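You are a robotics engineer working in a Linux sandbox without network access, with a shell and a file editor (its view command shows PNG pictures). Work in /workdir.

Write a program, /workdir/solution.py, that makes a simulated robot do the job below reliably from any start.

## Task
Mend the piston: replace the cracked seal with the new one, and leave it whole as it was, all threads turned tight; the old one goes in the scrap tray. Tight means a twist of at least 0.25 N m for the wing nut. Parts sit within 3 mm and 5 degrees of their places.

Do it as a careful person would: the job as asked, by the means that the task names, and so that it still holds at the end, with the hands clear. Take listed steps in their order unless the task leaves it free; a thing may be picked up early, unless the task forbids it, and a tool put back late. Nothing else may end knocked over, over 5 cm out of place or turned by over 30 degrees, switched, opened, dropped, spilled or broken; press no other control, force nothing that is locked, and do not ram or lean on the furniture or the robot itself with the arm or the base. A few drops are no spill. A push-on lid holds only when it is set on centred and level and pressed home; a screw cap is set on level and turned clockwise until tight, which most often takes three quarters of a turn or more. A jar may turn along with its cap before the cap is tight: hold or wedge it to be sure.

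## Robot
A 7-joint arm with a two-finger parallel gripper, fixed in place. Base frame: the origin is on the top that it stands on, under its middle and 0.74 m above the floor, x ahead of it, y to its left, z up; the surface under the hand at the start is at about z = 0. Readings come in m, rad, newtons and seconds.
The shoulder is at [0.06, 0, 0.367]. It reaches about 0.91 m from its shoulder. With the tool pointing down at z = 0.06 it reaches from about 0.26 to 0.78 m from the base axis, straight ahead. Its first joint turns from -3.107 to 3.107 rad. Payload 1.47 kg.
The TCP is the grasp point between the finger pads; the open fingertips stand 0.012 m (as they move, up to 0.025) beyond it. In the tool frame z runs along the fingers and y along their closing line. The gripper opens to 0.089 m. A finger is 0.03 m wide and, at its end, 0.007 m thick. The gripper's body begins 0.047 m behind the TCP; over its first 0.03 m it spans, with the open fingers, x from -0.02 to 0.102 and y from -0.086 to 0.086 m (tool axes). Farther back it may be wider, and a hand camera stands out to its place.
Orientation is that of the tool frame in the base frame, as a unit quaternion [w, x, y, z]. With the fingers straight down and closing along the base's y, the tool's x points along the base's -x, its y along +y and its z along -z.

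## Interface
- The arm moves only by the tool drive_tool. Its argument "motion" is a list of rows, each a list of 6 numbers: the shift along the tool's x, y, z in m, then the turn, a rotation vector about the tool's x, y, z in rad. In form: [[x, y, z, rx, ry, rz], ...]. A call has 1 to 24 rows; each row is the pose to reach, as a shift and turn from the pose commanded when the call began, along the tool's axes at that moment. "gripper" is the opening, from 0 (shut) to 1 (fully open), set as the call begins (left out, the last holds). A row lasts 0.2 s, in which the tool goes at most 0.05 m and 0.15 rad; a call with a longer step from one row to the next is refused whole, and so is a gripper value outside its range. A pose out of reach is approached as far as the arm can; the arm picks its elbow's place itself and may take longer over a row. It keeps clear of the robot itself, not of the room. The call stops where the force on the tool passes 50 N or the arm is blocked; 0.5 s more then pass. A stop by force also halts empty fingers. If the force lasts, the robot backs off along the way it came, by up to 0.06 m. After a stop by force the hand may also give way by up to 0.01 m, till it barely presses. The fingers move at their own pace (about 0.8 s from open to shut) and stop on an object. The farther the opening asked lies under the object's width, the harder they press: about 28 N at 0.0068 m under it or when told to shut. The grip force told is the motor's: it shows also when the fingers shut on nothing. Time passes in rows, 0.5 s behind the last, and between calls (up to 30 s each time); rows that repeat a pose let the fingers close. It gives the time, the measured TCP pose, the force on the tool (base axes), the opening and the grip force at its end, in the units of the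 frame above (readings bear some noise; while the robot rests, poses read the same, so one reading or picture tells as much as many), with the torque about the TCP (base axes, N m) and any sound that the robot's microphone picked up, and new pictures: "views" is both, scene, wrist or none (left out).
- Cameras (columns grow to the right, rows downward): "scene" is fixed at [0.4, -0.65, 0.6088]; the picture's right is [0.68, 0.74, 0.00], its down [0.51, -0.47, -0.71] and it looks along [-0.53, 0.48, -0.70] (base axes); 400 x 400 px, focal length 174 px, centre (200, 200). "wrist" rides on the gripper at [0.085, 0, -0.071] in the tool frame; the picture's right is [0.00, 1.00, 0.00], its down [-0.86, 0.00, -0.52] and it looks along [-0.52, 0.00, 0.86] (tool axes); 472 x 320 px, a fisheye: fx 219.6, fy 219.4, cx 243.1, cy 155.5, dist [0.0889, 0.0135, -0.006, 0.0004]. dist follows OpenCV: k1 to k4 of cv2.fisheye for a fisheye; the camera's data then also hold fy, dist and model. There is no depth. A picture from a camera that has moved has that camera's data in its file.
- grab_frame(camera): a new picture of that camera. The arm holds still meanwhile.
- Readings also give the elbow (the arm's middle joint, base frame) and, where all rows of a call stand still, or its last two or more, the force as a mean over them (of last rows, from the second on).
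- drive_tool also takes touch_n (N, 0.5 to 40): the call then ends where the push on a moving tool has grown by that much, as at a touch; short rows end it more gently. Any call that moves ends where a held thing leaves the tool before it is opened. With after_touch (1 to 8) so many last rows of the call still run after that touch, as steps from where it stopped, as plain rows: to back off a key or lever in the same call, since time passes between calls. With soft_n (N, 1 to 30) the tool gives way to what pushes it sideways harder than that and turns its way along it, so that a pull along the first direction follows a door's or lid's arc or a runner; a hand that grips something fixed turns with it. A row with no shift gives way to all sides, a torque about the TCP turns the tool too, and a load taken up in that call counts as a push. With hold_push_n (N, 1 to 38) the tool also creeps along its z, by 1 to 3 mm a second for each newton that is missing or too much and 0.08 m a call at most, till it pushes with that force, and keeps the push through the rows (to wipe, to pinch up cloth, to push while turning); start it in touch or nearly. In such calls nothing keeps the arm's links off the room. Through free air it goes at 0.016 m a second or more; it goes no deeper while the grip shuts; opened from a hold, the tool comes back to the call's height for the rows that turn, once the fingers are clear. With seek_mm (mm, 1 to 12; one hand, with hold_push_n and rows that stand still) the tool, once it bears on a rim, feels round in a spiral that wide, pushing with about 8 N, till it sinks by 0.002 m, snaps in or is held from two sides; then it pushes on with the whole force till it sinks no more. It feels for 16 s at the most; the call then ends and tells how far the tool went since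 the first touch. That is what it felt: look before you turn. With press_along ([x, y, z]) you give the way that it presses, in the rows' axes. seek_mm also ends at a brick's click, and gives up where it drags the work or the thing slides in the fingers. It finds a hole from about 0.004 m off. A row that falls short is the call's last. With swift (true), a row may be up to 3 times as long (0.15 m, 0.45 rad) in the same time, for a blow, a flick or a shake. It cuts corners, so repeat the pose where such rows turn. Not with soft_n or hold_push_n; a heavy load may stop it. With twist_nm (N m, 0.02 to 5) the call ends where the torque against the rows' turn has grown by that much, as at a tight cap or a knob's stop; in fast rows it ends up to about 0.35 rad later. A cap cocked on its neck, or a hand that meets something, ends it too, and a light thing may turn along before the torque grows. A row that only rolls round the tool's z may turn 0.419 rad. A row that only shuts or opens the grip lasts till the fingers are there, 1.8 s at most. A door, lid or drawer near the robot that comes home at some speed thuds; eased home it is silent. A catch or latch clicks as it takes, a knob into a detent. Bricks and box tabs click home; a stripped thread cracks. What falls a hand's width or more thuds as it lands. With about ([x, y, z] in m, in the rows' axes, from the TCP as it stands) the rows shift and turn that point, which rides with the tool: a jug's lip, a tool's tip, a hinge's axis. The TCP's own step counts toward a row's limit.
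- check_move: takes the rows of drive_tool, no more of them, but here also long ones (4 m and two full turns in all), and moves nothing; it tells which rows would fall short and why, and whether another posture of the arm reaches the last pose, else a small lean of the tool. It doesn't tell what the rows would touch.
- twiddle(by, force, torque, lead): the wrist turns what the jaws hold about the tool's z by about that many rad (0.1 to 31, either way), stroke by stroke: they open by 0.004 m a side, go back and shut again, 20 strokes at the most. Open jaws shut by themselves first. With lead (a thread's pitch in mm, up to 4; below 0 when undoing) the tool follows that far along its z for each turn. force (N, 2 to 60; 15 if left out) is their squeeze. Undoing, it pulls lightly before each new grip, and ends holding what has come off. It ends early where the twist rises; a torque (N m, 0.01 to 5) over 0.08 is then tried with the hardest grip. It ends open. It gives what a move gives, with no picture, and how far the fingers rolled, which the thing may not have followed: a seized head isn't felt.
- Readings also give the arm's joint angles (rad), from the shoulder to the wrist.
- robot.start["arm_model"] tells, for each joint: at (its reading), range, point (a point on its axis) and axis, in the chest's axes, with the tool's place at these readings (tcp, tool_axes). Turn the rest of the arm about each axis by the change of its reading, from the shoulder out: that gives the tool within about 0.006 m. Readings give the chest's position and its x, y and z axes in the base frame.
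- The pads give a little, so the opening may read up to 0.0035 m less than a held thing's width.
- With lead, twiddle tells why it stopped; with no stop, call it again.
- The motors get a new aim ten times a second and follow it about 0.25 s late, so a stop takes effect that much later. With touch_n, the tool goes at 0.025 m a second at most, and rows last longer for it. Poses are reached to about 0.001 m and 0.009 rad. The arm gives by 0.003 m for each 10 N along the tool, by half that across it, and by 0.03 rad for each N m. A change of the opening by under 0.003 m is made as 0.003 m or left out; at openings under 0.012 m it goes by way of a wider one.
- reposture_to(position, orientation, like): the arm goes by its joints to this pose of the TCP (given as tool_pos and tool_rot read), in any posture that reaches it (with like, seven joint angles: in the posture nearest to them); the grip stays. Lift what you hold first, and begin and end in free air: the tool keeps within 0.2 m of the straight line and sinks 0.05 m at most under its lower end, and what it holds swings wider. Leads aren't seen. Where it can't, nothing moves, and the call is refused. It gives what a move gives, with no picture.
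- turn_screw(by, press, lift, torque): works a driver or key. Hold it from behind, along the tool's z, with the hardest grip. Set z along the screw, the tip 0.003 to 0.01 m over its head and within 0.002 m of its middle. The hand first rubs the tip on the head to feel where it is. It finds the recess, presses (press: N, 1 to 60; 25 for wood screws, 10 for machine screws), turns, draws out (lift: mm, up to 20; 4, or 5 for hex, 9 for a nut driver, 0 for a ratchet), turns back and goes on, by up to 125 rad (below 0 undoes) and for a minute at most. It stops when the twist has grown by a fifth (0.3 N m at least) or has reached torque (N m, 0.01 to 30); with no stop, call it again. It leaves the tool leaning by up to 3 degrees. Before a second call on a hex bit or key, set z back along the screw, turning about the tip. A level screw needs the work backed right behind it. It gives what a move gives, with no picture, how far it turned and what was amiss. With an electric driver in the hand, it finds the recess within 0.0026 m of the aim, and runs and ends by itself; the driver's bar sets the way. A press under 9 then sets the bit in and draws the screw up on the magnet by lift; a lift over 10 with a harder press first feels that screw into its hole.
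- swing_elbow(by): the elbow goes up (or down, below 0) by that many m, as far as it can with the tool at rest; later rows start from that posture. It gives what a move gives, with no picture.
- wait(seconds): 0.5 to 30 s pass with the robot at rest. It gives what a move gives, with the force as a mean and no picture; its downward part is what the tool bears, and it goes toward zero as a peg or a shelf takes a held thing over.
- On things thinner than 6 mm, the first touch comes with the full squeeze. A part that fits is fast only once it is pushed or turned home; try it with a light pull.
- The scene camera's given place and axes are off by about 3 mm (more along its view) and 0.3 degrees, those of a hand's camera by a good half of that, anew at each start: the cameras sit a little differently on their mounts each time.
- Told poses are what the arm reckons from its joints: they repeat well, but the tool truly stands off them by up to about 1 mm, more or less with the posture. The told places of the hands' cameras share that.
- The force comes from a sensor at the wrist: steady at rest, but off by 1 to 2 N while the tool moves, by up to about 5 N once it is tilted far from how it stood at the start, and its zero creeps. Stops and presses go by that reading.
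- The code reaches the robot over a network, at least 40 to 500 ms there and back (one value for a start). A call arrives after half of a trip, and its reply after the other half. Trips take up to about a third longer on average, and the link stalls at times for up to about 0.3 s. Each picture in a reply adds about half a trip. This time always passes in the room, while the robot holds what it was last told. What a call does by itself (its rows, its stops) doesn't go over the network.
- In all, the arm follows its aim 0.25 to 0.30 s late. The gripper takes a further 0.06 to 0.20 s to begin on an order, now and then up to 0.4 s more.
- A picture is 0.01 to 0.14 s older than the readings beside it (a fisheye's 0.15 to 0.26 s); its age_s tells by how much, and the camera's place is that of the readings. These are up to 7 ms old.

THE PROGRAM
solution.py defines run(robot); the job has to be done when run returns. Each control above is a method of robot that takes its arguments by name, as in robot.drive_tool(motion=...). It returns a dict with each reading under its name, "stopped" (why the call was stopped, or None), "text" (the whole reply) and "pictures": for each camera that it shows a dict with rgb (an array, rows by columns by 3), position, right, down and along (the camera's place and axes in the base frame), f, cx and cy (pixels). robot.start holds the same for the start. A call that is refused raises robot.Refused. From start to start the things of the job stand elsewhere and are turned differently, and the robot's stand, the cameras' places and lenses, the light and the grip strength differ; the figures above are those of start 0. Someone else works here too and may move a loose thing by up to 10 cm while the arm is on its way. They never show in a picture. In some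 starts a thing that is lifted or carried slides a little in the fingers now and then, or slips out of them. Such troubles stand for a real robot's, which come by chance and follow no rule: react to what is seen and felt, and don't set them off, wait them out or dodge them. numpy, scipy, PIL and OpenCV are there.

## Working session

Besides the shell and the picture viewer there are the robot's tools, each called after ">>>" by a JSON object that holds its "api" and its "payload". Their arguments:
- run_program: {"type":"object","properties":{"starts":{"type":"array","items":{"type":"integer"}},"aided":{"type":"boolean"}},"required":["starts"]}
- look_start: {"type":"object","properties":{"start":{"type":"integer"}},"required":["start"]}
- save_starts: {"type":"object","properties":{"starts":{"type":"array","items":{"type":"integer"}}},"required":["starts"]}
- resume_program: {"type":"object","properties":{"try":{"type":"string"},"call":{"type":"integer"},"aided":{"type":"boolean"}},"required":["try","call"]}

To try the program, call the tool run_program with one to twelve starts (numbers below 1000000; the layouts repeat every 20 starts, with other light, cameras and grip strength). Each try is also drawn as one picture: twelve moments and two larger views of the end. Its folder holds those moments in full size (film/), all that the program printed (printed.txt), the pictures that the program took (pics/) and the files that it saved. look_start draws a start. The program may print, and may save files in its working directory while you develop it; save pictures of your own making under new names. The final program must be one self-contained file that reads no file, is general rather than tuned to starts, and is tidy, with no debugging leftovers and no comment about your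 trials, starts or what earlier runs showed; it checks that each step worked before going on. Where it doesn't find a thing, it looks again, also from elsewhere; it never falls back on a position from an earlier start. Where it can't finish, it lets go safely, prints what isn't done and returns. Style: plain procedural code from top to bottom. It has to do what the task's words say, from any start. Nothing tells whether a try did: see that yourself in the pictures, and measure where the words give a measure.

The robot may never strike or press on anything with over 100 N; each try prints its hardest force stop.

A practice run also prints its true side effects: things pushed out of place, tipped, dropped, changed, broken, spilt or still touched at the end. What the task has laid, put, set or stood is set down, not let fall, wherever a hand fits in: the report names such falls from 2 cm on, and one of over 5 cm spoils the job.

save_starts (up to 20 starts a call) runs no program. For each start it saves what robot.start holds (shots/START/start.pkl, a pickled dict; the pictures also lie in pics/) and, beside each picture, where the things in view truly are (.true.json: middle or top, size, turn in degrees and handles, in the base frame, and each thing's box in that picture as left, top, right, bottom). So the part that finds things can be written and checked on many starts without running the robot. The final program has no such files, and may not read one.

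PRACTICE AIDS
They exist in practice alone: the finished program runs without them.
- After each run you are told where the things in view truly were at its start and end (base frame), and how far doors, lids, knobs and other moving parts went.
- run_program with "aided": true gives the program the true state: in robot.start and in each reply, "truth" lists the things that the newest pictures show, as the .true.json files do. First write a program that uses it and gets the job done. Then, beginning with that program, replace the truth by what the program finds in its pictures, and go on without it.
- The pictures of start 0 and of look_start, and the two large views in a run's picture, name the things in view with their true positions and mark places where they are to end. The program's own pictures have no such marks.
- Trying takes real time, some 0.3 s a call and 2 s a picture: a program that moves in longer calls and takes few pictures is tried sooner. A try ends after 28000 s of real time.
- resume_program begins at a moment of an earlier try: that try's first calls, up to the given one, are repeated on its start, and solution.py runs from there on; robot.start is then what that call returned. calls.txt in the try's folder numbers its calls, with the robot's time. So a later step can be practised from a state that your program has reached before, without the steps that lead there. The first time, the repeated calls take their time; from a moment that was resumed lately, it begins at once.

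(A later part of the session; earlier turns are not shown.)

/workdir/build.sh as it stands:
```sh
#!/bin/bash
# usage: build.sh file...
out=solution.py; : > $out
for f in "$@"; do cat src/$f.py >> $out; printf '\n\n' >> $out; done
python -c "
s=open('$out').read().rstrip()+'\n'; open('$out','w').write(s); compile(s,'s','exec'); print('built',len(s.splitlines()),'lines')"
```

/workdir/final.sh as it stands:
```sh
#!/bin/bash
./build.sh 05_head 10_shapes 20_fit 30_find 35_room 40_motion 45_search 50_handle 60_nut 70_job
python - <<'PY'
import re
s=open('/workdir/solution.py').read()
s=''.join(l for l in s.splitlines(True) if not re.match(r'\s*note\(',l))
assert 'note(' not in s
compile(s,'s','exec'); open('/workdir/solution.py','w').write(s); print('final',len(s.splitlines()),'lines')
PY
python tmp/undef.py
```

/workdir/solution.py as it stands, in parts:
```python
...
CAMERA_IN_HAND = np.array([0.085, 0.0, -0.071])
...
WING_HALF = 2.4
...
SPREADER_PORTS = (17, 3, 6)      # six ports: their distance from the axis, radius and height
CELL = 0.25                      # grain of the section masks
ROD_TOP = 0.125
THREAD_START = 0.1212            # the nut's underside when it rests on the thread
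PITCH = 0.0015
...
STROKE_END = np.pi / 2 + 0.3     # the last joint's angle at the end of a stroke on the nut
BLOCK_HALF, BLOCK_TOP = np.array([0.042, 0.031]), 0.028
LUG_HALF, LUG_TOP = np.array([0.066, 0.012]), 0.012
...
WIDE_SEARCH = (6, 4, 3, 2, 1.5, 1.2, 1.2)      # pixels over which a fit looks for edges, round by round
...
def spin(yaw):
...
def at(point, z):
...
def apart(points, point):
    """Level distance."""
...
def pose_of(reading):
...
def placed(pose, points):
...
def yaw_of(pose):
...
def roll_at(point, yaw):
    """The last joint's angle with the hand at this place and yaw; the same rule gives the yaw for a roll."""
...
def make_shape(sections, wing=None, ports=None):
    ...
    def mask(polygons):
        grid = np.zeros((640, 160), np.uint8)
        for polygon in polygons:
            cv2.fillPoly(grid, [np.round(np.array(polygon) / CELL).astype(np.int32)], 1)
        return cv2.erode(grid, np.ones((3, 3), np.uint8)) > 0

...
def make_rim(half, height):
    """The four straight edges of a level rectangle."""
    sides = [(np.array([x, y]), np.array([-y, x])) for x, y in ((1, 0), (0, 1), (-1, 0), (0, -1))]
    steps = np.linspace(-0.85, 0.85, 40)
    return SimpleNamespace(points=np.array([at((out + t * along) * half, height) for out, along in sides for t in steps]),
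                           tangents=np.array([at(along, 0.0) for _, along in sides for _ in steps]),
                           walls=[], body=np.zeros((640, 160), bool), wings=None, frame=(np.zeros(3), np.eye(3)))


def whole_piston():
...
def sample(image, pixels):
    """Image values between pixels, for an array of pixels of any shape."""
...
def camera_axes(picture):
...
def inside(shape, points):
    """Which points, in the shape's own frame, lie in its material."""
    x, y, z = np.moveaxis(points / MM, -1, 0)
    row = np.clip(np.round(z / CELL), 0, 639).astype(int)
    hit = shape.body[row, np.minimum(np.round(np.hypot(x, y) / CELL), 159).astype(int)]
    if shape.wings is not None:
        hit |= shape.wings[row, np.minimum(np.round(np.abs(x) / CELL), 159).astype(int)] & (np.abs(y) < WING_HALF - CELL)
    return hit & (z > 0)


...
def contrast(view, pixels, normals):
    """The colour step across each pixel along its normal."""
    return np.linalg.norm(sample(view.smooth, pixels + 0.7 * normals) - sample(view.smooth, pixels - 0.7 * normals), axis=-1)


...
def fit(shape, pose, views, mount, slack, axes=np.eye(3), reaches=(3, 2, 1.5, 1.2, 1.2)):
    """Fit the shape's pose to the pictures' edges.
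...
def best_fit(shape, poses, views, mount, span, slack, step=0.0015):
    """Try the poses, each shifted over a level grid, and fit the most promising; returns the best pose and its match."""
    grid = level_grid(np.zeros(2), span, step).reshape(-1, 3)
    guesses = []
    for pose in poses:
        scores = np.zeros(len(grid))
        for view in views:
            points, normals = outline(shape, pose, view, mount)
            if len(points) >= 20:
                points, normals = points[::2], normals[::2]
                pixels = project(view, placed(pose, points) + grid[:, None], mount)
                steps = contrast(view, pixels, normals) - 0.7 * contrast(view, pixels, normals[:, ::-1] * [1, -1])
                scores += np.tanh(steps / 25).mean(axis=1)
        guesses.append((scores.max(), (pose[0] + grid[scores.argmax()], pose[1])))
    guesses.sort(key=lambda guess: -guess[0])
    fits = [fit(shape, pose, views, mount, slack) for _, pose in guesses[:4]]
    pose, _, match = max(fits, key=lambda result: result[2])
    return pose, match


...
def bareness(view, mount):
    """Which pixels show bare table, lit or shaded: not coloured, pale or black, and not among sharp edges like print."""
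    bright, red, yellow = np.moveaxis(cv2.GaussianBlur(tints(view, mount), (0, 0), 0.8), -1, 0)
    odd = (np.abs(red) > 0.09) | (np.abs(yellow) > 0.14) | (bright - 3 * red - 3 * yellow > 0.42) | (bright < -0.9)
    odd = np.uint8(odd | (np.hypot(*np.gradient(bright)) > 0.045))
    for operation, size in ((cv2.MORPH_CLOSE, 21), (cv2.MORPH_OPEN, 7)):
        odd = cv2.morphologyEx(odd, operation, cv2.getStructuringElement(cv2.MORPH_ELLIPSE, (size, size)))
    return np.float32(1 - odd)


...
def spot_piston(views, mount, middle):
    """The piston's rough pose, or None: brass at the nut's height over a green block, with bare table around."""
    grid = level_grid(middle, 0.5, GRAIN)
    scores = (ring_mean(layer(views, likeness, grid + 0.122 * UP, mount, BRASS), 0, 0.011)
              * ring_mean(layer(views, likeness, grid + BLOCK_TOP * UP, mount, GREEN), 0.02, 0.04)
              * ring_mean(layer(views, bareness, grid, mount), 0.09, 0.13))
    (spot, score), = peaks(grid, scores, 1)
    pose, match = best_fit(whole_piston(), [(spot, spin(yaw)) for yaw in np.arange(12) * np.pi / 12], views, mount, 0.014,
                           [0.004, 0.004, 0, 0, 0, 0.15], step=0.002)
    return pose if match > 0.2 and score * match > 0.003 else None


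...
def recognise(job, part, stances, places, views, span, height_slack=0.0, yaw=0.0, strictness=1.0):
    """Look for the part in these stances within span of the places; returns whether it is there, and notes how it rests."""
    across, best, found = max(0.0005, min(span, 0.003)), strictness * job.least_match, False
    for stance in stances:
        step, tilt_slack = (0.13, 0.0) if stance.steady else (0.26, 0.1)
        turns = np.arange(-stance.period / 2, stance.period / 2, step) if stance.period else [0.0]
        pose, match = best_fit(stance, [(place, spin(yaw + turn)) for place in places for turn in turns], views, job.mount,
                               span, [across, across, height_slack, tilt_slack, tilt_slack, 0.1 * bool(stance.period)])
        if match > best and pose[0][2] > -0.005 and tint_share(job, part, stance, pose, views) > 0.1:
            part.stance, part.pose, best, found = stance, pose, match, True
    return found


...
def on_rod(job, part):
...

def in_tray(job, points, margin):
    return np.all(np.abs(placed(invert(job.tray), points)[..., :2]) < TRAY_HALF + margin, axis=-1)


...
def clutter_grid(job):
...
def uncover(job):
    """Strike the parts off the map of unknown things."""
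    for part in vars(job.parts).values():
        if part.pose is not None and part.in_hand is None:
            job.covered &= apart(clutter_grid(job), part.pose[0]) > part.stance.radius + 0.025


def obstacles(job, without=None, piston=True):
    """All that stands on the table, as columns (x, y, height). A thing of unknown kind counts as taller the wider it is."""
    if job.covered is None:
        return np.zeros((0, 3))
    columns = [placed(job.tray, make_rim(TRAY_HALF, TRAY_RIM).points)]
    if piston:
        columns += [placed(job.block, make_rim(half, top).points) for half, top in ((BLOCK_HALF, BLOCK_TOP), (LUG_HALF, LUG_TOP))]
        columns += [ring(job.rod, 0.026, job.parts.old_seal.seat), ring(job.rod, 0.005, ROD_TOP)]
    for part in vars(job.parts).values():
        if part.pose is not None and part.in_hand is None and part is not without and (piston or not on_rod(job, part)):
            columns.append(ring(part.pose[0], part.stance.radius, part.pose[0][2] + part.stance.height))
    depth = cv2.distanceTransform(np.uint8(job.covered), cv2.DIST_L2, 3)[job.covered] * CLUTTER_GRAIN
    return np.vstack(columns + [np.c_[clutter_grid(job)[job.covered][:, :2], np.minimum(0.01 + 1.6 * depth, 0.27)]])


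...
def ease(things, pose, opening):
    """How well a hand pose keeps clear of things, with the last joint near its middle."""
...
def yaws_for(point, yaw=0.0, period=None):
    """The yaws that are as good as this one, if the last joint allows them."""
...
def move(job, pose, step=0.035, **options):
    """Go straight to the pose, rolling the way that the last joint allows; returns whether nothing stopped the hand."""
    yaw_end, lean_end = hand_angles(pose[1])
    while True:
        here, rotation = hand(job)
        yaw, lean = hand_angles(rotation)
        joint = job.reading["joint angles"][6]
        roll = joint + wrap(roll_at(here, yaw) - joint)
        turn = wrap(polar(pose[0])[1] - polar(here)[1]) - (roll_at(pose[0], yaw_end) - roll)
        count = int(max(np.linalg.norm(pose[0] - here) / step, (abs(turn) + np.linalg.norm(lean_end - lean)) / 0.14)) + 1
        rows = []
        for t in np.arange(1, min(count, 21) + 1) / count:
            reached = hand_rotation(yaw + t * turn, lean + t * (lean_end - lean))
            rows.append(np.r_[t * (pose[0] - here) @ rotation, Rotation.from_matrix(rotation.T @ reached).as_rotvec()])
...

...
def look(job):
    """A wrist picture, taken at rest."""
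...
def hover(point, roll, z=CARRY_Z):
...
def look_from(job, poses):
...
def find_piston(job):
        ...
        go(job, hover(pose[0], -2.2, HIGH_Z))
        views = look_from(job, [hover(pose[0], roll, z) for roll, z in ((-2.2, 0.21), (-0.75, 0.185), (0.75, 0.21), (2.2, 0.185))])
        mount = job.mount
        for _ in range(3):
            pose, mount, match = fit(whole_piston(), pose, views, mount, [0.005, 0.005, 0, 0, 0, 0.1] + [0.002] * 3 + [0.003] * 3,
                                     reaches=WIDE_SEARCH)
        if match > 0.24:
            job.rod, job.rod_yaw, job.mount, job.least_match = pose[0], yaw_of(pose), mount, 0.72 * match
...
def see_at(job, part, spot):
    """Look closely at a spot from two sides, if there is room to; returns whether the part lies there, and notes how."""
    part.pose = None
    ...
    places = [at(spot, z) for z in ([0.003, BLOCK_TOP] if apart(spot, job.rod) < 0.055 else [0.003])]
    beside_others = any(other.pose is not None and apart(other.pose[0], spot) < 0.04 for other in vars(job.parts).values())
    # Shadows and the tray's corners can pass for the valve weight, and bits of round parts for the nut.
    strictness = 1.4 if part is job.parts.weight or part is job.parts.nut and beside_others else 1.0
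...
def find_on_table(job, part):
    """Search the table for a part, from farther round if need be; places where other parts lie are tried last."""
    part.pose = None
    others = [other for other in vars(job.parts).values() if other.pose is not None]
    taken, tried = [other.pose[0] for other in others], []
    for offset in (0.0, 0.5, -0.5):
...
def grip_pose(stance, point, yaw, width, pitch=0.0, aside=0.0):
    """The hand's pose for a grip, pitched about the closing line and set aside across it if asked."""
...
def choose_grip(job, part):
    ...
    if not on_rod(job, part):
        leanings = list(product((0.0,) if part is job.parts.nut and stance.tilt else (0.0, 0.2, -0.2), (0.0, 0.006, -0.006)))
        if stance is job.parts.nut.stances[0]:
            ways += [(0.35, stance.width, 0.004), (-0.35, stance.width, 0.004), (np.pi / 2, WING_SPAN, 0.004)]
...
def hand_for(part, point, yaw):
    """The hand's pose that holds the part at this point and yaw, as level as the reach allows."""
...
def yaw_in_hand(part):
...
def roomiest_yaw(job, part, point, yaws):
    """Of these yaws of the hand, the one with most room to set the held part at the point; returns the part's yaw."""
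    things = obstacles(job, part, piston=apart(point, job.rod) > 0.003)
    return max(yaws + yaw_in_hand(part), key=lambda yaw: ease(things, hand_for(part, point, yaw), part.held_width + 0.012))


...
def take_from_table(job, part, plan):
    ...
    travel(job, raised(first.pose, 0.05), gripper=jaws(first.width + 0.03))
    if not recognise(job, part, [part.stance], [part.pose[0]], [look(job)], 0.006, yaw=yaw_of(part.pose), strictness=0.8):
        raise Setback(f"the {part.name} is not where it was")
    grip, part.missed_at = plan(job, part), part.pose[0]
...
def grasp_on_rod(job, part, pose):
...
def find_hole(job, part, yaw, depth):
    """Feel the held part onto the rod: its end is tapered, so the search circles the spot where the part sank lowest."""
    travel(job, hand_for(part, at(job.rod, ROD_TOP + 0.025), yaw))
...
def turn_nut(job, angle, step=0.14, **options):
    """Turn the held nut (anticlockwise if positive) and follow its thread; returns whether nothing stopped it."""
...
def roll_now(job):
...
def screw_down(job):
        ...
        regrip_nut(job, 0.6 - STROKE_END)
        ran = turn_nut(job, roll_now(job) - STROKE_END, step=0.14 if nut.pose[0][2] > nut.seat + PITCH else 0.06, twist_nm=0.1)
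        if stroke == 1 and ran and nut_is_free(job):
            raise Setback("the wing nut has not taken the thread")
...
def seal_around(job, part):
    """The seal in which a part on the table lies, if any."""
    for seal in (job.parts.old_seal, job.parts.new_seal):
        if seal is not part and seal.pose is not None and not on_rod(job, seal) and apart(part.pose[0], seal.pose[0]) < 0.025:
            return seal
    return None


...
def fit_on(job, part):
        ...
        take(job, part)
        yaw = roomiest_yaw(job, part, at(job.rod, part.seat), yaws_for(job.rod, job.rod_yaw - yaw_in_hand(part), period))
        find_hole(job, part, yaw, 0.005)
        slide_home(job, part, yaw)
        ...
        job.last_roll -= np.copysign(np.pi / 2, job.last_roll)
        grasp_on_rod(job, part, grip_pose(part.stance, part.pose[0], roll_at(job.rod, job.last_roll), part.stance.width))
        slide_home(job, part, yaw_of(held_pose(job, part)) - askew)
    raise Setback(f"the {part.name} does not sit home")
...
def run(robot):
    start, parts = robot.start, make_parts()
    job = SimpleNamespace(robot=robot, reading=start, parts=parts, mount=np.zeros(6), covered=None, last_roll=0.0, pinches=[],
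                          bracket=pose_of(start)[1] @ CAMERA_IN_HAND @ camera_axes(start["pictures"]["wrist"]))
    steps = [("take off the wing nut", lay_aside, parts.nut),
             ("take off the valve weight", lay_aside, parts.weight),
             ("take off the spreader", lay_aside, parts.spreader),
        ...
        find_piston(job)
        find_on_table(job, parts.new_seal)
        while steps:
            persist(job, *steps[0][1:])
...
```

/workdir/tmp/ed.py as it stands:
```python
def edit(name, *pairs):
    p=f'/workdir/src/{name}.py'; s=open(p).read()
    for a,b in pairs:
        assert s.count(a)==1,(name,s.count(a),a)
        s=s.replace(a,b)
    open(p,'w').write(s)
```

```bash
cd /workdir && python - <<'EOF'
exec(open('tmp/ed.py').read())
edit('10_shapes',
("""    return SimpleNamespace(points=np.array([at((out + t * along) * half, height) for out, along in sides for t in steps]),
                           tangents=np.array([at(along, 0.0) for _, along in sides for _ in steps]),
                           walls=[], body=np.zeros((640, 160), bool), wings=None, frame=(np.zeros(3), np.eye(3)))
""",
"""    points = [at((out + t * along) * half, height) for out, along in sides for t in steps]
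    tangents = [at(along, 0.0) for _, along in sides for _ in steps]
    return SimpleNamespace(points=np.array(points), tangents=np.array(tangents), walls=[],
                           body=np.zeros(MASK_SIZE, bool), wings=None, frame=(np.zeros(3), np.eye(3)))
"""),
("grid = np.zeros((640, 160), np.uint8)","grid = np.zeros(MASK_SIZE, np.uint8)"))
edit('05_head',
("""CELL = 0.25                      # grain of the section masks
""","""CELL = 0.25                      # grain of the section masks
MASK_SIZE = (640, 160)           # their cells in height and radius
"""))
edit('20_fit',
("""    row = np.clip(np.round(z / CELL), 0, 639).astype(int)
    hit = shape.body[row, np.minimum(np.round(np.hypot(x, y) / CELL), 159).astype(int)]
    if shape.wings is not None:
        hit |= shape.wings[row, np.minimum(np.round(np.abs(x) / CELL), 159).astype(int)] & (np.abs(y) < WING_HALF - CELL)
""",
"""    row, radius, span = (np.clip(np.round(length / CELL), 0, MASK_SIZE[axis] - 1).astype(int)
                         for length, axis in ((z, 0), (np.hypot(x, y), 1), (np.abs(x), 1)))
    hit = shape.body[row, radius]
    if shape.wings is not None:
        hit |= shape.wings[row, span] & (np.abs(y) < WING_HALF - CELL)
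"""),
("""    return np.linalg.norm(sample(view.smooth, pixels + 0.7 * normals) - sample(view.smooth, pixels - 0.7 * normals), axis=-1)
""",
"""    step = sample(view.smooth, pixels + 0.7 * normals) - sample(view.smooth, pixels - 0.7 * normals)
    return np.linalg.norm(step, axis=-1)
"""),
("""Try the poses, each shifted over a level grid, and fit the most promising; returns the best pose and its match.""",
"""Shift each pose over a level grid and fit the most promising; returns the best pose and its match."""))
edit('30_find',
("""Which pixels show bare table, lit or shaded: not coloured, pale or black, and not among sharp edges like print.""",
"""Which pixels show bare table, lit or shaded: not coloured, pale or black, and not among sharp edges."""),
("""    pose, match = best_fit(whole_piston(), [(spot, spin(yaw)) for yaw in np.arange(12) * np.pi / 12], views, mount, 0.014,
                           [0.004, 0.004, 0, 0, 0, 0.15], step=0.002)
""",
"""    poses = [(spot, spin(yaw)) for yaw in np.arange(12) * np.pi / 12]
    pose, match = best_fit(whole_piston(), poses, views, mount, 0.014, [0.004, 0.004, 0, 0, 0, 0.15], step=0.002)
"""),
("""    guesses.sort(key=lambda guess: -guess[0])
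    pose, match = best_fit(rim, [pose for _, pose in guesses[:6]], views, mount, 0.002, [0.004, 0.004, 0, 0, 0, 0.1], 0.002)
""",
"""    poses = [pose for _, pose in sorted(guesses, key=lambda guess: -guess[0])[:6]]
    pose, match = best_fit(rim, poses, views, mount, 0.002, [0.004, 0.004, 0, 0, 0, 0.1], step=0.002)
"""),
("""Look for the part in these stances within span of the places; returns whether it is there, and notes how it rests.""",
"""Look for the part in these stances within span of the places; returns whether it is there, and notes how."""),
("""        pose, match = best_fit(stance, [(place, spin(yaw + turn)) for place in places for turn in turns], views, job.mount,
                               span, [across, across, height_slack, tilt_slack, tilt_slack, 0.1 * bool(stance.period)])
""",
"""        poses = [(place, spin(yaw + turn)) for place in places for turn in turns]
        slack = [across, across, height_slack, tilt_slack, tilt_slack, 0.1 * bool(stance.period)]
        pose, match = best_fit(stance, poses, views, job.mount, span, slack)
"""))
edit('35_room',
("""All that stands on the table, as columns (x, y, height). A thing of unknown kind counts as taller the wider it is.""",
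"""All that stands on the table, as columns (x, y, height); an unknown thing counts as taller the wider it is."""),
("""        columns += [placed(job.block, make_rim(half, top).points) for half, top in ((BLOCK_HALF, BLOCK_TOP), (LUG_HALF, LUG_TOP))]
""",
"""        rims = make_rim(BLOCK_HALF, BLOCK_TOP), make_rim(LUG_HALF, LUG_TOP)
        columns += [placed(job.block, rim.points) for rim in rims]
"""))
edit('40_motion',
("""        count = int(max(np.linalg.norm(pose[0] - here) / step, (abs(turn) + np.linalg.norm(lean_end - lean)) / 0.14)) + 1
""",
"""        swing = abs(turn) + np.linalg.norm(lean_end - lean)
        count = int(max(np.linalg.norm(pose[0] - here) / step, swing / 0.14)) + 1
"""))
edit('45_search',
("""        views = look_from(job, [hover(pose[0], roll, z) for roll, z in ((-2.2, 0.21), (-0.75, 0.185), (0.75, 0.21), (2.2, 0.185))])
        mount = job.mount
        for _ in range(3):
            pose, mount, match = fit(whole_piston(), pose, views, mount, [0.005, 0.005, 0, 0, 0, 0.1] + [0.002] * 3 + [0.003] * 3,
                                     reaches=WIDE_SEARCH)
""",
"""        sides = (-2.2, 0.21), (-0.75, 0.185), (0.75, 0.21), (2.2, 0.185)
        views = look_from(job, [hover(pose[0], roll, z) for roll, z in sides])
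        mount, slack = job.mount, [0.005, 0.005, 0, 0, 0, 0.1] + [0.002] * 3 + [0.003] * 3
        for _ in range(3):
            pose, mount, match = fit(whole_piston(), pose, views, mount, slack, reaches=WIDE_SEARCH)
"""),
("""Look closely at a spot from two sides, if there is room to; returns whether the part lies there, and notes how.""",
"""Look closely at a spot from two sides, room allowing; returns whether the part lies there, and notes how."""),
("""    beside_others = any(other.pose is not None and apart(other.pose[0], spot) < 0.04 for other in vars(job.parts).values())
""",
"""    beside_others = any(apart(other.pose[0], spot) < 0.04 for other in located(job))
"""),
("""    others = [other for other in vars(job.parts).values() if other.pose is not None]
""","""    others = located(job)
"""))
edit('35_room',
("""def in_tray(job, points, margin):""",
'''def located(job):
    """The parts that are known to rest somewhere."""
    return [part for part in vars(job.parts).values() if part.pose is not None and part.in_hand is None]


def in_tray(job, points, margin):'''),
("""    for part in vars(job.parts).values():
        if part.pose is not None and part.in_hand is None:
            job.covered &= apart(clutter_grid(job), part.pose[0]) > part.stance.radius + 0.025
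""",
"""    for part in located(job):
        job.covered &= apart(clutter_grid(job), part.pose[0]) > part.stance.radius + 0.025
"""),
("""    for part in vars(job.parts).values():
        if part.pose is not None and part.in_hand is None and part is not without and (piston or not on_rod(job, part)):
""",
"""    for part in located(job):
        if part is not without and (piston or not on_rod(job, part)):
"""))
edit('50_handle',
("""        leanings = list(product((0.0,) if part is job.parts.nut and stance.tilt else (0.0, 0.2, -0.2), (0.0, 0.006, -0.006)))
""",
"""        pitches = (0.0,) if part is job.parts.nut and stance.tilt else (0.0, 0.2, -0.2)
        leanings = list(product(pitches, (0.0, 0.006, -0.006)))
"""),
("""    things = obstacles(job, part, piston=apart(point, job.rod) > 0.003)
    return max(yaws + yaw_in_hand(part), key=lambda yaw: ease(things, hand_for(part, point, yaw), part.held_width + 0.012))
""",
"""    things, opening = obstacles(job, part, piston=apart(point, job.rod) > 0.003), part.held_width + 0.012
    return max(yaws + yaw_in_hand(part), key=lambda yaw: ease(things, hand_for(part, point, yaw), opening))
"""),
("""    if not recognise(job, part, [part.stance], [part.pose[0]], [look(job)], 0.006, yaw=yaw_of(part.pose), strictness=0.8):
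""",
"""    views = [look(job)]
    if not recognise(job, part, [part.stance], [part.pose[0]], views, 0.006, yaw=yaw_of(part.pose), strictness=0.8):
"""),
("""Feel the held part onto the rod: its end is tapered, so the search circles the spot where the part sank lowest.""",
"""Feel the held part onto the rod's tapered end, circling the spot where it sank lowest."""))
edit('60_nut',
("""        ran = turn_nut(job, roll_now(job) - STROKE_END, step=0.14 if nut.pose[0][2] > nut.seat + PITCH else 0.06, twist_nm=0.1)
""",
"""        step = 0.14 if nut.pose[0][2] > nut.seat + PITCH else 0.06
        ran = turn_nut(job, roll_now(job) - STROKE_END, step=step, twist_nm=0.1)
"""))
edit('70_job',
("""    for seal in (job.parts.old_seal, job.parts.new_seal):
        if seal is not part and seal.pose is not None and not on_rod(job, seal) and apart(part.pose[0], seal.pose[0]) < 0.025:
            return seal
""",
"""    for seal in (job.parts.old_seal, job.parts.new_seal):
        lies_loose = seal is not part and seal.pose is not None and not on_rod(job, seal)
        if lies_loose and apart(part.pose[0], seal.pose[0]) < 0.025:
            return seal
"""),
("""        yaw = roomiest_yaw(job, part, at(job.rod, part.seat), yaws_for(job.rod, job.rod_yaw - yaw_in_hand(part), period))
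""",
"""        yaws = yaws_for(job.rod, job.rod_yaw - yaw_in_hand(part), period)
        yaw = roomiest_yaw(job, part, at(job.rod, part.seat), yaws)
"""),
("""        grasp_on_rod(job, part, grip_pose(part.stance, part.pose[0], roll_at(job.rod, job.last_roll), part.stance.width))
""",
"""        across = roll_at(job.rod, job.last_roll)
        grasp_on_rod(job, part, grip_pose(part.stance, part.pose[0], across, part.stance.width))
"""),
("""    job = SimpleNamespace(robot=robot, reading=start, parts=parts, mount=np.zeros(6), covered=None, last_roll=0.0, pinches=[],
                          bracket=pose_of(start)[1] @ CAMERA_IN_HAND @ camera_axes(start["pictures"]["wrist"]))
    steps = [("take off the wing nut", lay_aside, parts.nut),
""",
"""    bracket = pose_of(start)[1] @ CAMERA_IN_HAND @ camera_axes(start["pictures"]["wrist"])
    job = SimpleNamespace(robot=robot, reading=start, parts=parts, bracket=bracket, mount=np.zeros(6),
                          covered=None, last_roll=0.0, pinches=[])
    steps = [("find the new seal", find_on_table, parts.new_seal),
             ("take off the wing nut", lay_aside, parts.nut),
"""),
("""        find_on_table(job, parts.new_seal)
        while steps:""","""        while steps:"""))
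EOF
./final.sh && awk 'length>120 {print FNR": "length": "$0}' solution.py; python -m pyflakes solution.py 2>&1 | head; sed -n '/^def persist/,$p' solution.py
```

```text
built 1404 lines
final 1387 lines
unused local job in turning_grip
unused top set()
python3.13: No module named pyflakes
def persist(job, step, part):
    """Do a step; after each setback the part is looked for anew."""
    for attempt in range(10):
        try:
            if attempt:
                free_hand(job)
                if not see_on_rod(job, part):
                    find_on_table(job, part)
            return step(job, part)
        except (Setback, job.robot.Refused) as setback:
            print(f"Setback: {setback}.")
    raise Failure(f"the {part.name} could not be handled")


def run(robot):
    start, parts = robot.start, make_parts()
    bracket = pose_of(start)[1] @ CAMERA_IN_HAND @ camera_axes(start["pictures"]["wrist"])
    job = SimpleNamespace(robot=robot, reading=start, parts=parts, bracket=bracket, mount=np.zeros(6),
                          covered=None, last_roll=0.0, pinches=[])
    steps = [("find the new seal", find_on_table, parts.new_seal),
             ("take off the wing nut", lay_aside, parts.nut),
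             ("take off the valve weight", lay_aside, parts.weight),
             ("take off the spreader", lay_aside, parts.spreader),
             ("put the cracked seal in the scrap tray", scrap, parts.old_seal),
             ("fit the new seal", fit_on, parts.new_seal),
             ("fit the spreader", fit_on, parts.spreader),
             ("fit the valve weight", fit_on, parts.weight),
             ("tighten the wing nut", screw_on, parts.nut),
             ("see that the cracked seal is still in the tray", scrap, parts.old_seal)]
    try:
        find_piston(job)
        while steps:
            persist(job, *steps[0][1:])
            steps.pop(0)
        travel(job, survey_pose(polar(job.rod)[1], 0.42))
        print("The piston is mended.")
    except (Setback, Failure, robot.Refused) as reason:
        print(f"Stopped, as {reason}. Not done: {'; '.join(step[0] for step in steps)}.")
        with suppress(Setback, robot.Refused):
            free_hand(job)
    with suppress(Setback, robot.Refused):
        rise(job, HIGH_Z)
```

```bash
cd /workdir && cp -r src tmp/src_v3 && cp solution.py tmp/final_v3.py && grep -n "open(\|pickle\|truth\|import " solution.py
```

```text
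6:from contextlib import suppress
7:from itertools import product
8:from types import SimpleNamespace
10:import cv2
11:import numpy as np
12:from scipy.spatial.transform import Rotation
```

>>> {"api": "run_program", "payload": {"starts": [212,213,214,215,216,217,218,219,220,221,222,223]}}

```text
start 212: the program ran to its end; ended at 710 s after 406 calls; force stops 0; side effects: none; picture: runs/028_start212/film.png
truly, at the start (base frame, m): piston body middle [0.3, -0.2, 0.059], turned -180.0 degrees; seal middle [0.244, -0.025, 0.009], turned -71.0 degrees; spreader middle [0.3, -0.2, 0.082], turned -180.0 degrees; valve weight middle [0.3, -0.2, 0.104], turned -180.0 degrees; wing nut middle [0.3, -0.2, 0.125], turned -180.0 degrees; cracked seal middle [0.3, -0.2, 0.074], turned -180.0 degrees; scrap tray top [0.473, -0.061, 0.004], turned 170.0 degrees; leaflet middle [0.275, -0.411, 0.133], turned 178.0 degrees
truly, at the end (base frame, m): seal middle [0.244, -0.025, 0.009], turned -71.0 degrees; spreader middle [0.3, -0.2, 0.082], turned -180.0 degrees; valve weight middle [0.3, -0.2, 0.104], turned -180.0 degrees; wing nut middle [0.3, -0.2, 0.125], turned -180.0 degrees; cracked seal middle [0.3, -0.2, 0.074], turned -180.0 degrees; scrap tray top [0.473, -0.061, 0.004], turned 170.0 degrees; leaflet middle [0.275, -0.411, 0.133], turned 178.0 degrees
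Setback: the seal is not to be seen.
Setback: the seal is not to be seen.
Setback: the seal is not to be seen.
Setback: the seal is not to be seen.
Setback: the seal is not to be seen.
Setback: the seal is not to be seen.
Setback: the seal is not to be seen.
Setback: the seal is not to be seen.
Setback: the seal is not to be seen.
Setback: the seal is not to be seen.
Stopped, as the seal could not be handled. Not done: find the new seal; take off the wing nut; take off the valve weight; take off the spreader; put the cracked seal in the scrap tray; fit the new seal; fit the spreader; fit the valve weight; tighten the wing nut; see that the cracked seal is still in the tray.

start 213: the program ran to its end; ended at 895 s after 398 calls; force stops 0; side effects: none; picture: runs/028_start213/film.png
truly, at the start (base frame, m): seal middle [0.313, -0.444, 0.009], turned -3.0 degrees; spreader middle [0.177, -0.46, 0.082], turned 135.0 degrees; valve weight middle [0.177, -0.46, 0.104], turned 135.0 degrees; wing nut middle [0.177, -0.46, 0.125], turned 135.0 degrees; cracked seal middle [0.177, -0.46, 0.074], turned 135.0 degrees; scrap tray top [0.245, -0.674, 0.004], turned 130.0 degrees; scrap tray middle [0.245, -0.674, 0.016], turned 130.0 degrees; leaflet middle [-0.015, -0.758, 0.133], turned 132.0 degrees
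truly, at the end (base frame, m): seal middle [0.176, -0.459, 0.074], turned -18.0 degrees; spreader middle [0.177, -0.46, 0.082], turned 134.0 degrees; valve weight middle [0.177, -0.46, 0.104], turned 129.0 degrees; wing nut middle [0.177, -0.46, 0.125], turned -41.0 degrees; cracked seal middle [0.241, -0.672, 0.013], turned 70.0 degrees; scrap tray top [0.245, -0.674, 0.004], turned 130.0 degrees; frog middle [0.29, -0.177, 0.038], turned 147.0 degrees
Setback: the wing nut slipped out of the fingers.
The piston is mended.

start 214: the program ran to its end; ended at 1019 s after 389 calls; force stops 0; side effects: none; picture: runs/028_start214/film.png
truly, at the start (base frame, m): piston body middle [0.212, -0.354, 0.059], turned 135.0 degrees; seal middle [0.131, -0.26, 0.009], turned -163.0 degrees; spreader middle [0.212, -0.354, 0.082], turned 135.0 degrees; valve weight middle [0.212, -0.354, 0.104], turned 135.0 degrees; wing nut middle [0.212, -0.354, 0.125], turned 135.0 degrees; cracked seal middle [0.212, -0.354, 0.074], turned 135.0 degrees; scrap tray top [0.387, -0.402, 0.004], turned 102.0 degrees; leaflet middle [0.067, -0.458, 0.133], turned 143.0 degrees
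truly, at the end (base frame, m): seal middle [0.212, -0.354, 0.074], turned -134.0 degrees; spreader middle [0.212, -0.354, 0.082], turned 134.0 degrees; valve weight middle [0.212, -0.353, 0.104], turned 89.0 degrees; wing nut middle [0.212, -0.354, 0.125], turned 155.0 degrees; cracked seal middle [0.385, -0.404, 0.013], turned -153.0 degrees; scrap tray top [0.387, -0.402, 0.004], turned 102.0 degrees; leaflet middle [0.067, -0.458, 0.133], turned 143.0 degrees; scrap tray middle [0.387, -0.402, 0.016], turned 102.0 degrees
The piston is mended.

start 215: the program ran to its end; ended at 932 s after 407 calls; force stops 0; side effects: none; picture: runs/028_start215/film.png
truly, at the start (base frame, m): seal middle [0.282, -0.254, 0.009], turned 38.0 degrees; spreader middle [0.141, -0.283, 0.082], turned 135.0 degrees; valve weight middle [0.141, -0.283, 0.104], turned 135.0 degrees; wing nut middle [0.141, -0.283, 0.125], turned 135.0 degrees; cracked seal middle [0.141, -0.283, 0.074], turned 135.0 degrees; scrap tray top [0.304, -0.416, 0.004], turned 138.0 degrees; scrap tray middle [0.304, -0.416, 0.016], turned 138.0 degrees
truly, at the end (base frame, m): seal middle [0.142, -0.283, 0.074], turned 6.0 degrees; spreader middle [0.142, -0.283, 0.082], turned 134.0 degrees; valve weight middle [0.142, -0.283, 0.104], turned 134.0 degrees; wing nut middle [0.141, -0.283, 0.125], turned 150.0 degrees; cracked seal middle [0.302, -0.415, 0.013], turned 78.0 degrees; scrap tray top [0.304, -0.416, 0.004], turned 138.0 degrees; leaflet middle [-0.006, -0.454, 0.133], turned 118.0 degrees; scrap tray middle [0.304, -0.416, 0.016], turned 138.0 degrees
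The piston is mended.

start 216: the program ran to its end; ended at 1029 s after 425 calls; force stops 0; side effects: none; picture: runs/028_start216/film.png
truly, at the start (base frame, m): seal middle [0.33, -0.394, 0.009], turned -2.0 degrees; spreader middle [0.212, -0.424, 0.082], turned 135.0 degrees; valve weight middle [0.212, -0.424, 0.104], turned 135.0 degrees; wing nut middle [0.212, -0.424, 0.125], turned 135.0 degrees; cracked seal middle [0.212, -0.424, 0.074], turned 135.0 degrees; scrap tray top [0.425, -0.508, 0.004], turned 163.0 degrees; leaflet middle [0.048, -0.559, 0.133], turned 152.0 degrees
truly, at the end (base frame, m): seal middle [0.211, -0.424, 0.074], turned -32.0 degrees; spreader middle [0.212, -0.424, 0.082], turned 135.0 degrees; valve weight middle [0.212, -0.424, 0.104], turned 153.0 degrees; wing nut middle [0.212, -0.424, 0.125], turned 153.0 degrees; cracked seal middle [0.425, -0.504, 0.013], turned 104.0 degrees; scrap tray top [0.425, -0.508, 0.004], turned 163.0 degrees; leaflet middle [0.048, -0.559, 0.133], turned 152.0 degrees; scrap tray middle [0.425, -0.508, 0.016], turned 163.0 degrees
Setback: the part slipped out of the fingers.
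Setback: the part slipped out of the fingers.
The piston is mended.

start 217: the program ran to its end; ended at 888 s after 399 calls; force stops 0; side effects: none; picture: runs/028_start217/film.png
truly, at the start (base frame, m): piston body middle [0.212, -0.495, 0.059], turned 135.0 degrees; seal middle [0.234, -0.386, 0.009], turned 138.0 degrees; spreader middle [0.212, -0.495, 0.082], turned 135.0 degrees; valve weight middle [0.212, -0.495, 0.104], turned 135.0 degrees; wing nut middle [0.212, -0.495, 0.125], turned 135.0 degrees; cracked seal middle [0.212, -0.495, 0.074], turned 135.0 degrees; scrap tray top [0.42, -0.648, 0.004], turned 116.0 degrees; frog middle [0.325, -0.212, 0.038], turned 147.0 degrees
truly, at the end (base frame, m): seal middle [0.212, -0.495, 0.074], turned 17.0 degrees; spreader middle [0.213, -0.495, 0.082], turned 133.0 degrees; valve weight middle [0.212, -0.495, 0.104], turned 133.0 degrees; wing nut middle [0.212, -0.495, 0.125], turned 149.0 degrees; cracked seal middle [0.417, -0.645, 0.013], turned -124.0 degrees; scrap tray top [0.42, -0.648, 0.004], turned 116.0 degrees; frog middle [0.325, -0.212, 0.038], turned 147.0 degrees; leaflet middle [0.094, -0.719, 0.133], turned 139.0 degrees
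The piston is mended.

start 218: the program ran to its end; ended at 834 s after 388 calls; force stops 0; side effects: none; picture: runs/028_start218/film.png
truly, at the start (base frame, m): piston body middle [0.071, -0.424, 0.059], turned 135.0 degrees; seal middle [-0.003, -0.344, 0.009], turned -149.0 degrees; spreader middle [0.071, -0.424, 0.082], turned 135.0 degrees; valve weight middle [0.071, -0.424, 0.104], turned 135.0 degrees; wing nut middle [0.071, -0.424, 0.125], turned 135.0 degrees; cracked seal middle [0.071, -0.424, 0.074], turned 135.0 degrees; scrap tray top [0.207, -0.551, 0.004], turned 139.0 degrees; leaflet middle [-0.178, -0.532, 0.133], turned 146.0 degrees
truly, at the end (base frame, m): seal middle [0.071, -0.423, 0.074], turned -150.0 degrees; spreader middle [0.071, -0.424, 0.082], turned -166.0 degrees; valve weight middle [0.07, -0.424, 0.104], turned 134.0 degrees; wing nut middle [0.071, -0.424, 0.125], turned 132.0 degrees; cracked seal middle [0.204, -0.55, 0.013], turned 94.0 degrees; scrap tray top [0.207, -0.551, 0.004], turned 139.0 degrees; leaflet middle [-0.178, -0.532, 0.133], turned 146.0 degrees; scrap tray middle [0.207, -0.551, 0.016], turned 139.0 degrees
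The piston is mended.

start 219: the program ran to its end; ended at 810 s after 384 calls; force stops 0; side effects: none; picture: runs/028_start219/film.png
truly, at the start (base frame, m): piston body middle [0.141, -0.354, 0.059], turned 135.0 degrees; seal middle [0.304, -0.349, 0.009], turned 144.0 degrees; spreader middle [0.141, -0.354, 0.082], turned 135.0 degrees; valve weight middle [0.141, -0.354, 0.104], turned 135.0 degrees; wing nut middle [0.141, -0.354, 0.125], turned 135.0 degrees; cracked seal middle [0.141, -0.354, 0.074], turned 135.0 degrees; scrap tray top [0.237, -0.581, 0.004], turned 126.0 degrees; frog middle [0.255, -0.071, 0.038], turned 147.0 degrees
truly, at the end (base frame, m): seal middle [0.142, -0.353, 0.074], turned 129.0 degrees; spreader middle [0.142, -0.353, 0.082], turned 135.0 degrees; valve weight middle [0.141, -0.353, 0.104], turned 135.0 degrees; wing nut middle [0.141, -0.354, 0.125], turned 147.0 degrees; cracked seal middle [0.234, -0.582, 0.013], turned 65.0 degrees; scrap tray top [0.237, -0.581, 0.004], turned 126.0 degrees; scrap tray middle [0.237, -0.581, 0.016], turned 126.0 degrees; leaflet middle [-0.015, -0.698, 0.133], turned 134.0 degrees
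The piston is mended.

start 220: the program ran to its end; ended at 960 s after 380 calls; force stops 0; side effects: none; picture: runs/028_start220/film.png
truly, at the start (base frame, m): seal middle [0.028, -0.36, 0.009], turned -116.0 degrees; spreader middle [0.141, -0.354, 0.082], turned 135.0 degrees; valve weight middle [0.141, -0.354, 0.104], turned 135.0 degrees; wing nut middle [0.141, -0.354, 0.125], turned 135.0 degrees; cracked seal middle [0.141, -0.354, 0.074], turned 135.0 degrees; scrap tray top [0.222, -0.53, 0.004], turned 138.0 degrees; scrap tray middle [0.222, -0.53, 0.016], turned 138.0 degrees
truly, at the end (base frame, m): seal middle [0.141, -0.353, 0.074], turned 19.0 degrees; spreader middle [0.142, -0.354, 0.082], turned 14.0 degrees; valve weight middle [0.141, -0.353, 0.104], turned 179.0 degrees; wing nut middle [0.141, -0.354, 0.125], turned 147.0 degrees; cracked seal middle [0.221, -0.528, 0.013], turned 78.0 degrees; scrap tray top [0.222, -0.53, 0.004], turned 138.0 degrees; scrap tray middle [0.222, -0.53, 0.016], turned 138.0 degrees; leaflet middle [-0.103, -0.534, 0.133], turned 124.0 degrees
The piston is mended.

start 221: the program ran to its end; ended at 1069 s after 499 calls; force stops 0; side effects: none; picture: runs/028_start221/film.png
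truly, at the start (base frame, m): piston body middle [0.283, -0.424, 0.059], turned 135.0 degrees; seal middle [0.269, -0.282, 0.009], turned -99.0 degrees; spreader middle [0.283, -0.424, 0.082], turned 135.0 degrees; valve weight middle [0.283, -0.424, 0.104], turned 135.0 degrees; wing nut middle [0.283, -0.424, 0.125], turned 135.0 degrees; cracked seal middle [0.283, -0.424, 0.074], turned 135.0 degrees; scrap tray top [0.459, -0.391, 0.004], turned 96.0 degrees; tallow tin middle [-0.265, -0.378, 0.023], turned 135.0 degrees; leaflet middle [0.134, -0.7, 0.133], turned 136.0 degrees
truly, at the end (base frame, m): seal middle [0.283, -0.424, 0.074], turned -162.0 degrees; spreader middle [0.283, -0.424, 0.082], turned 72.0 degrees; valve weight middle [0.283, -0.425, 0.104], turned -167.0 degrees; wing nut middle [0.283, -0.424, 0.125], turned 164.0 degrees; cracked seal middle [0.458, -0.393, 0.013], turned -159.0 degrees; scrap tray top [0.459, -0.391, 0.004], turned 96.0 degrees; scrap tray middle [0.459, -0.391, 0.016], turned 96.0 degrees; frog middle [0.396, -0.142, 0.038], turned 147.0 degrees
Setback: the part slipped out of the fingers.
Setback: the part slipped out of the fingers.
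Setback: the wing nut is not where it was.
The piston is mended.

start 222: the program ran to its end; ended at 988 s after 427 calls; force stops 0; side effects: none; picture: runs/028_start222/film.png
truly, at the start (base frame, m): seal middle [0.271, -0.346, 0.009], turned 146.0 degrees; spreader middle [0.141, -0.424, 0.082], turned 135.0 degrees; valve weight middle [0.141, -0.424, 0.104], turned 135.0 degrees; wing nut middle [0.141, -0.424, 0.125], turned 135.0 degrees; cracked seal middle [0.141, -0.424, 0.074], turned 135.0 degrees; scrap tray top [0.127, -0.572, 0.004], turned 128.0 degrees; scrap tray middle [0.127, -0.572, 0.016], turned 128.0 degrees; leaflet middle [-0.065, -0.69, 0.133], turned 143.0 degrees
truly, at the end (base frame, m): seal middle [0.141, -0.424, 0.074], turned 130.0 degrees; spreader middle [0.141, -0.425, 0.082], turned -165.0 degrees; valve weight middle [0.141, -0.425, 0.104], turned 134.0 degrees; wing nut middle [0.141, -0.424, 0.125], turned -36.0 degrees; cracked seal middle [0.125, -0.571, 0.013], turned -111.0 degrees; scrap tray top [0.127, -0.572, 0.004], turned 128.0 degrees; scrap tray middle [0.127, -0.572, 0.016], turned 128.0 degrees; leaflet middle [-0.065, -0.69, 0.133], turned 143.0 degrees
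Setback: the wing nut is not where it was.
The piston is mended.

start 223: the program ran to its end; ended at 892 s after 407 calls; force stops 0; side effects: none; picture: runs/028_start223/film.png
truly, at the start (base frame, m): piston body middle [0.45, 0.1, 0.059], turned -180.0 degrees; seal middle [0.251, 0.235, 0.009], turned -157.0 degrees; spreader middle [0.45, 0.1, 0.082], turned -180.0 degrees; valve weight middle [0.45, 0.1, 0.104], turned -180.0 degrees; wing nut middle [0.45, 0.1, 0.125], turned -180.0 degrees; cracked seal middle [0.45, 0.1, 0.074], turned -180.0 degrees; scrap tray top [0.648, 0.15, 0.004], turned 173.0 degrees; frog middle [0.33, 0.38, 0.038], turned -168.0 degrees; scrap tray middle [0.648, 0.15, 0.016], turned 173.0 degrees
truly, at the end (base frame, m): seal middle [0.45, 0.1, 0.074], turned -172.0 degrees; spreader middle [0.451, 0.1, 0.082], turned 120.0 degrees; valve weight middle [0.45, 0.1, 0.104], turned 179.0 degrees; wing nut middle [0.45, 0.1, 0.125], turned -121.0 degrees; cracked seal middle [0.643, 0.15, 0.013], turned -118.0 degrees; scrap tray top [0.648, 0.15, 0.004], turned 173.0 degrees; leaflet middle [0.384, -0.147, 0.133], turned -169.0 degrees; scrap tray middle [0.648, 0.15, 0.016], turned 173.0 degrees
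Setback: the part slipped out of the fingers.
The piston is mended.
```

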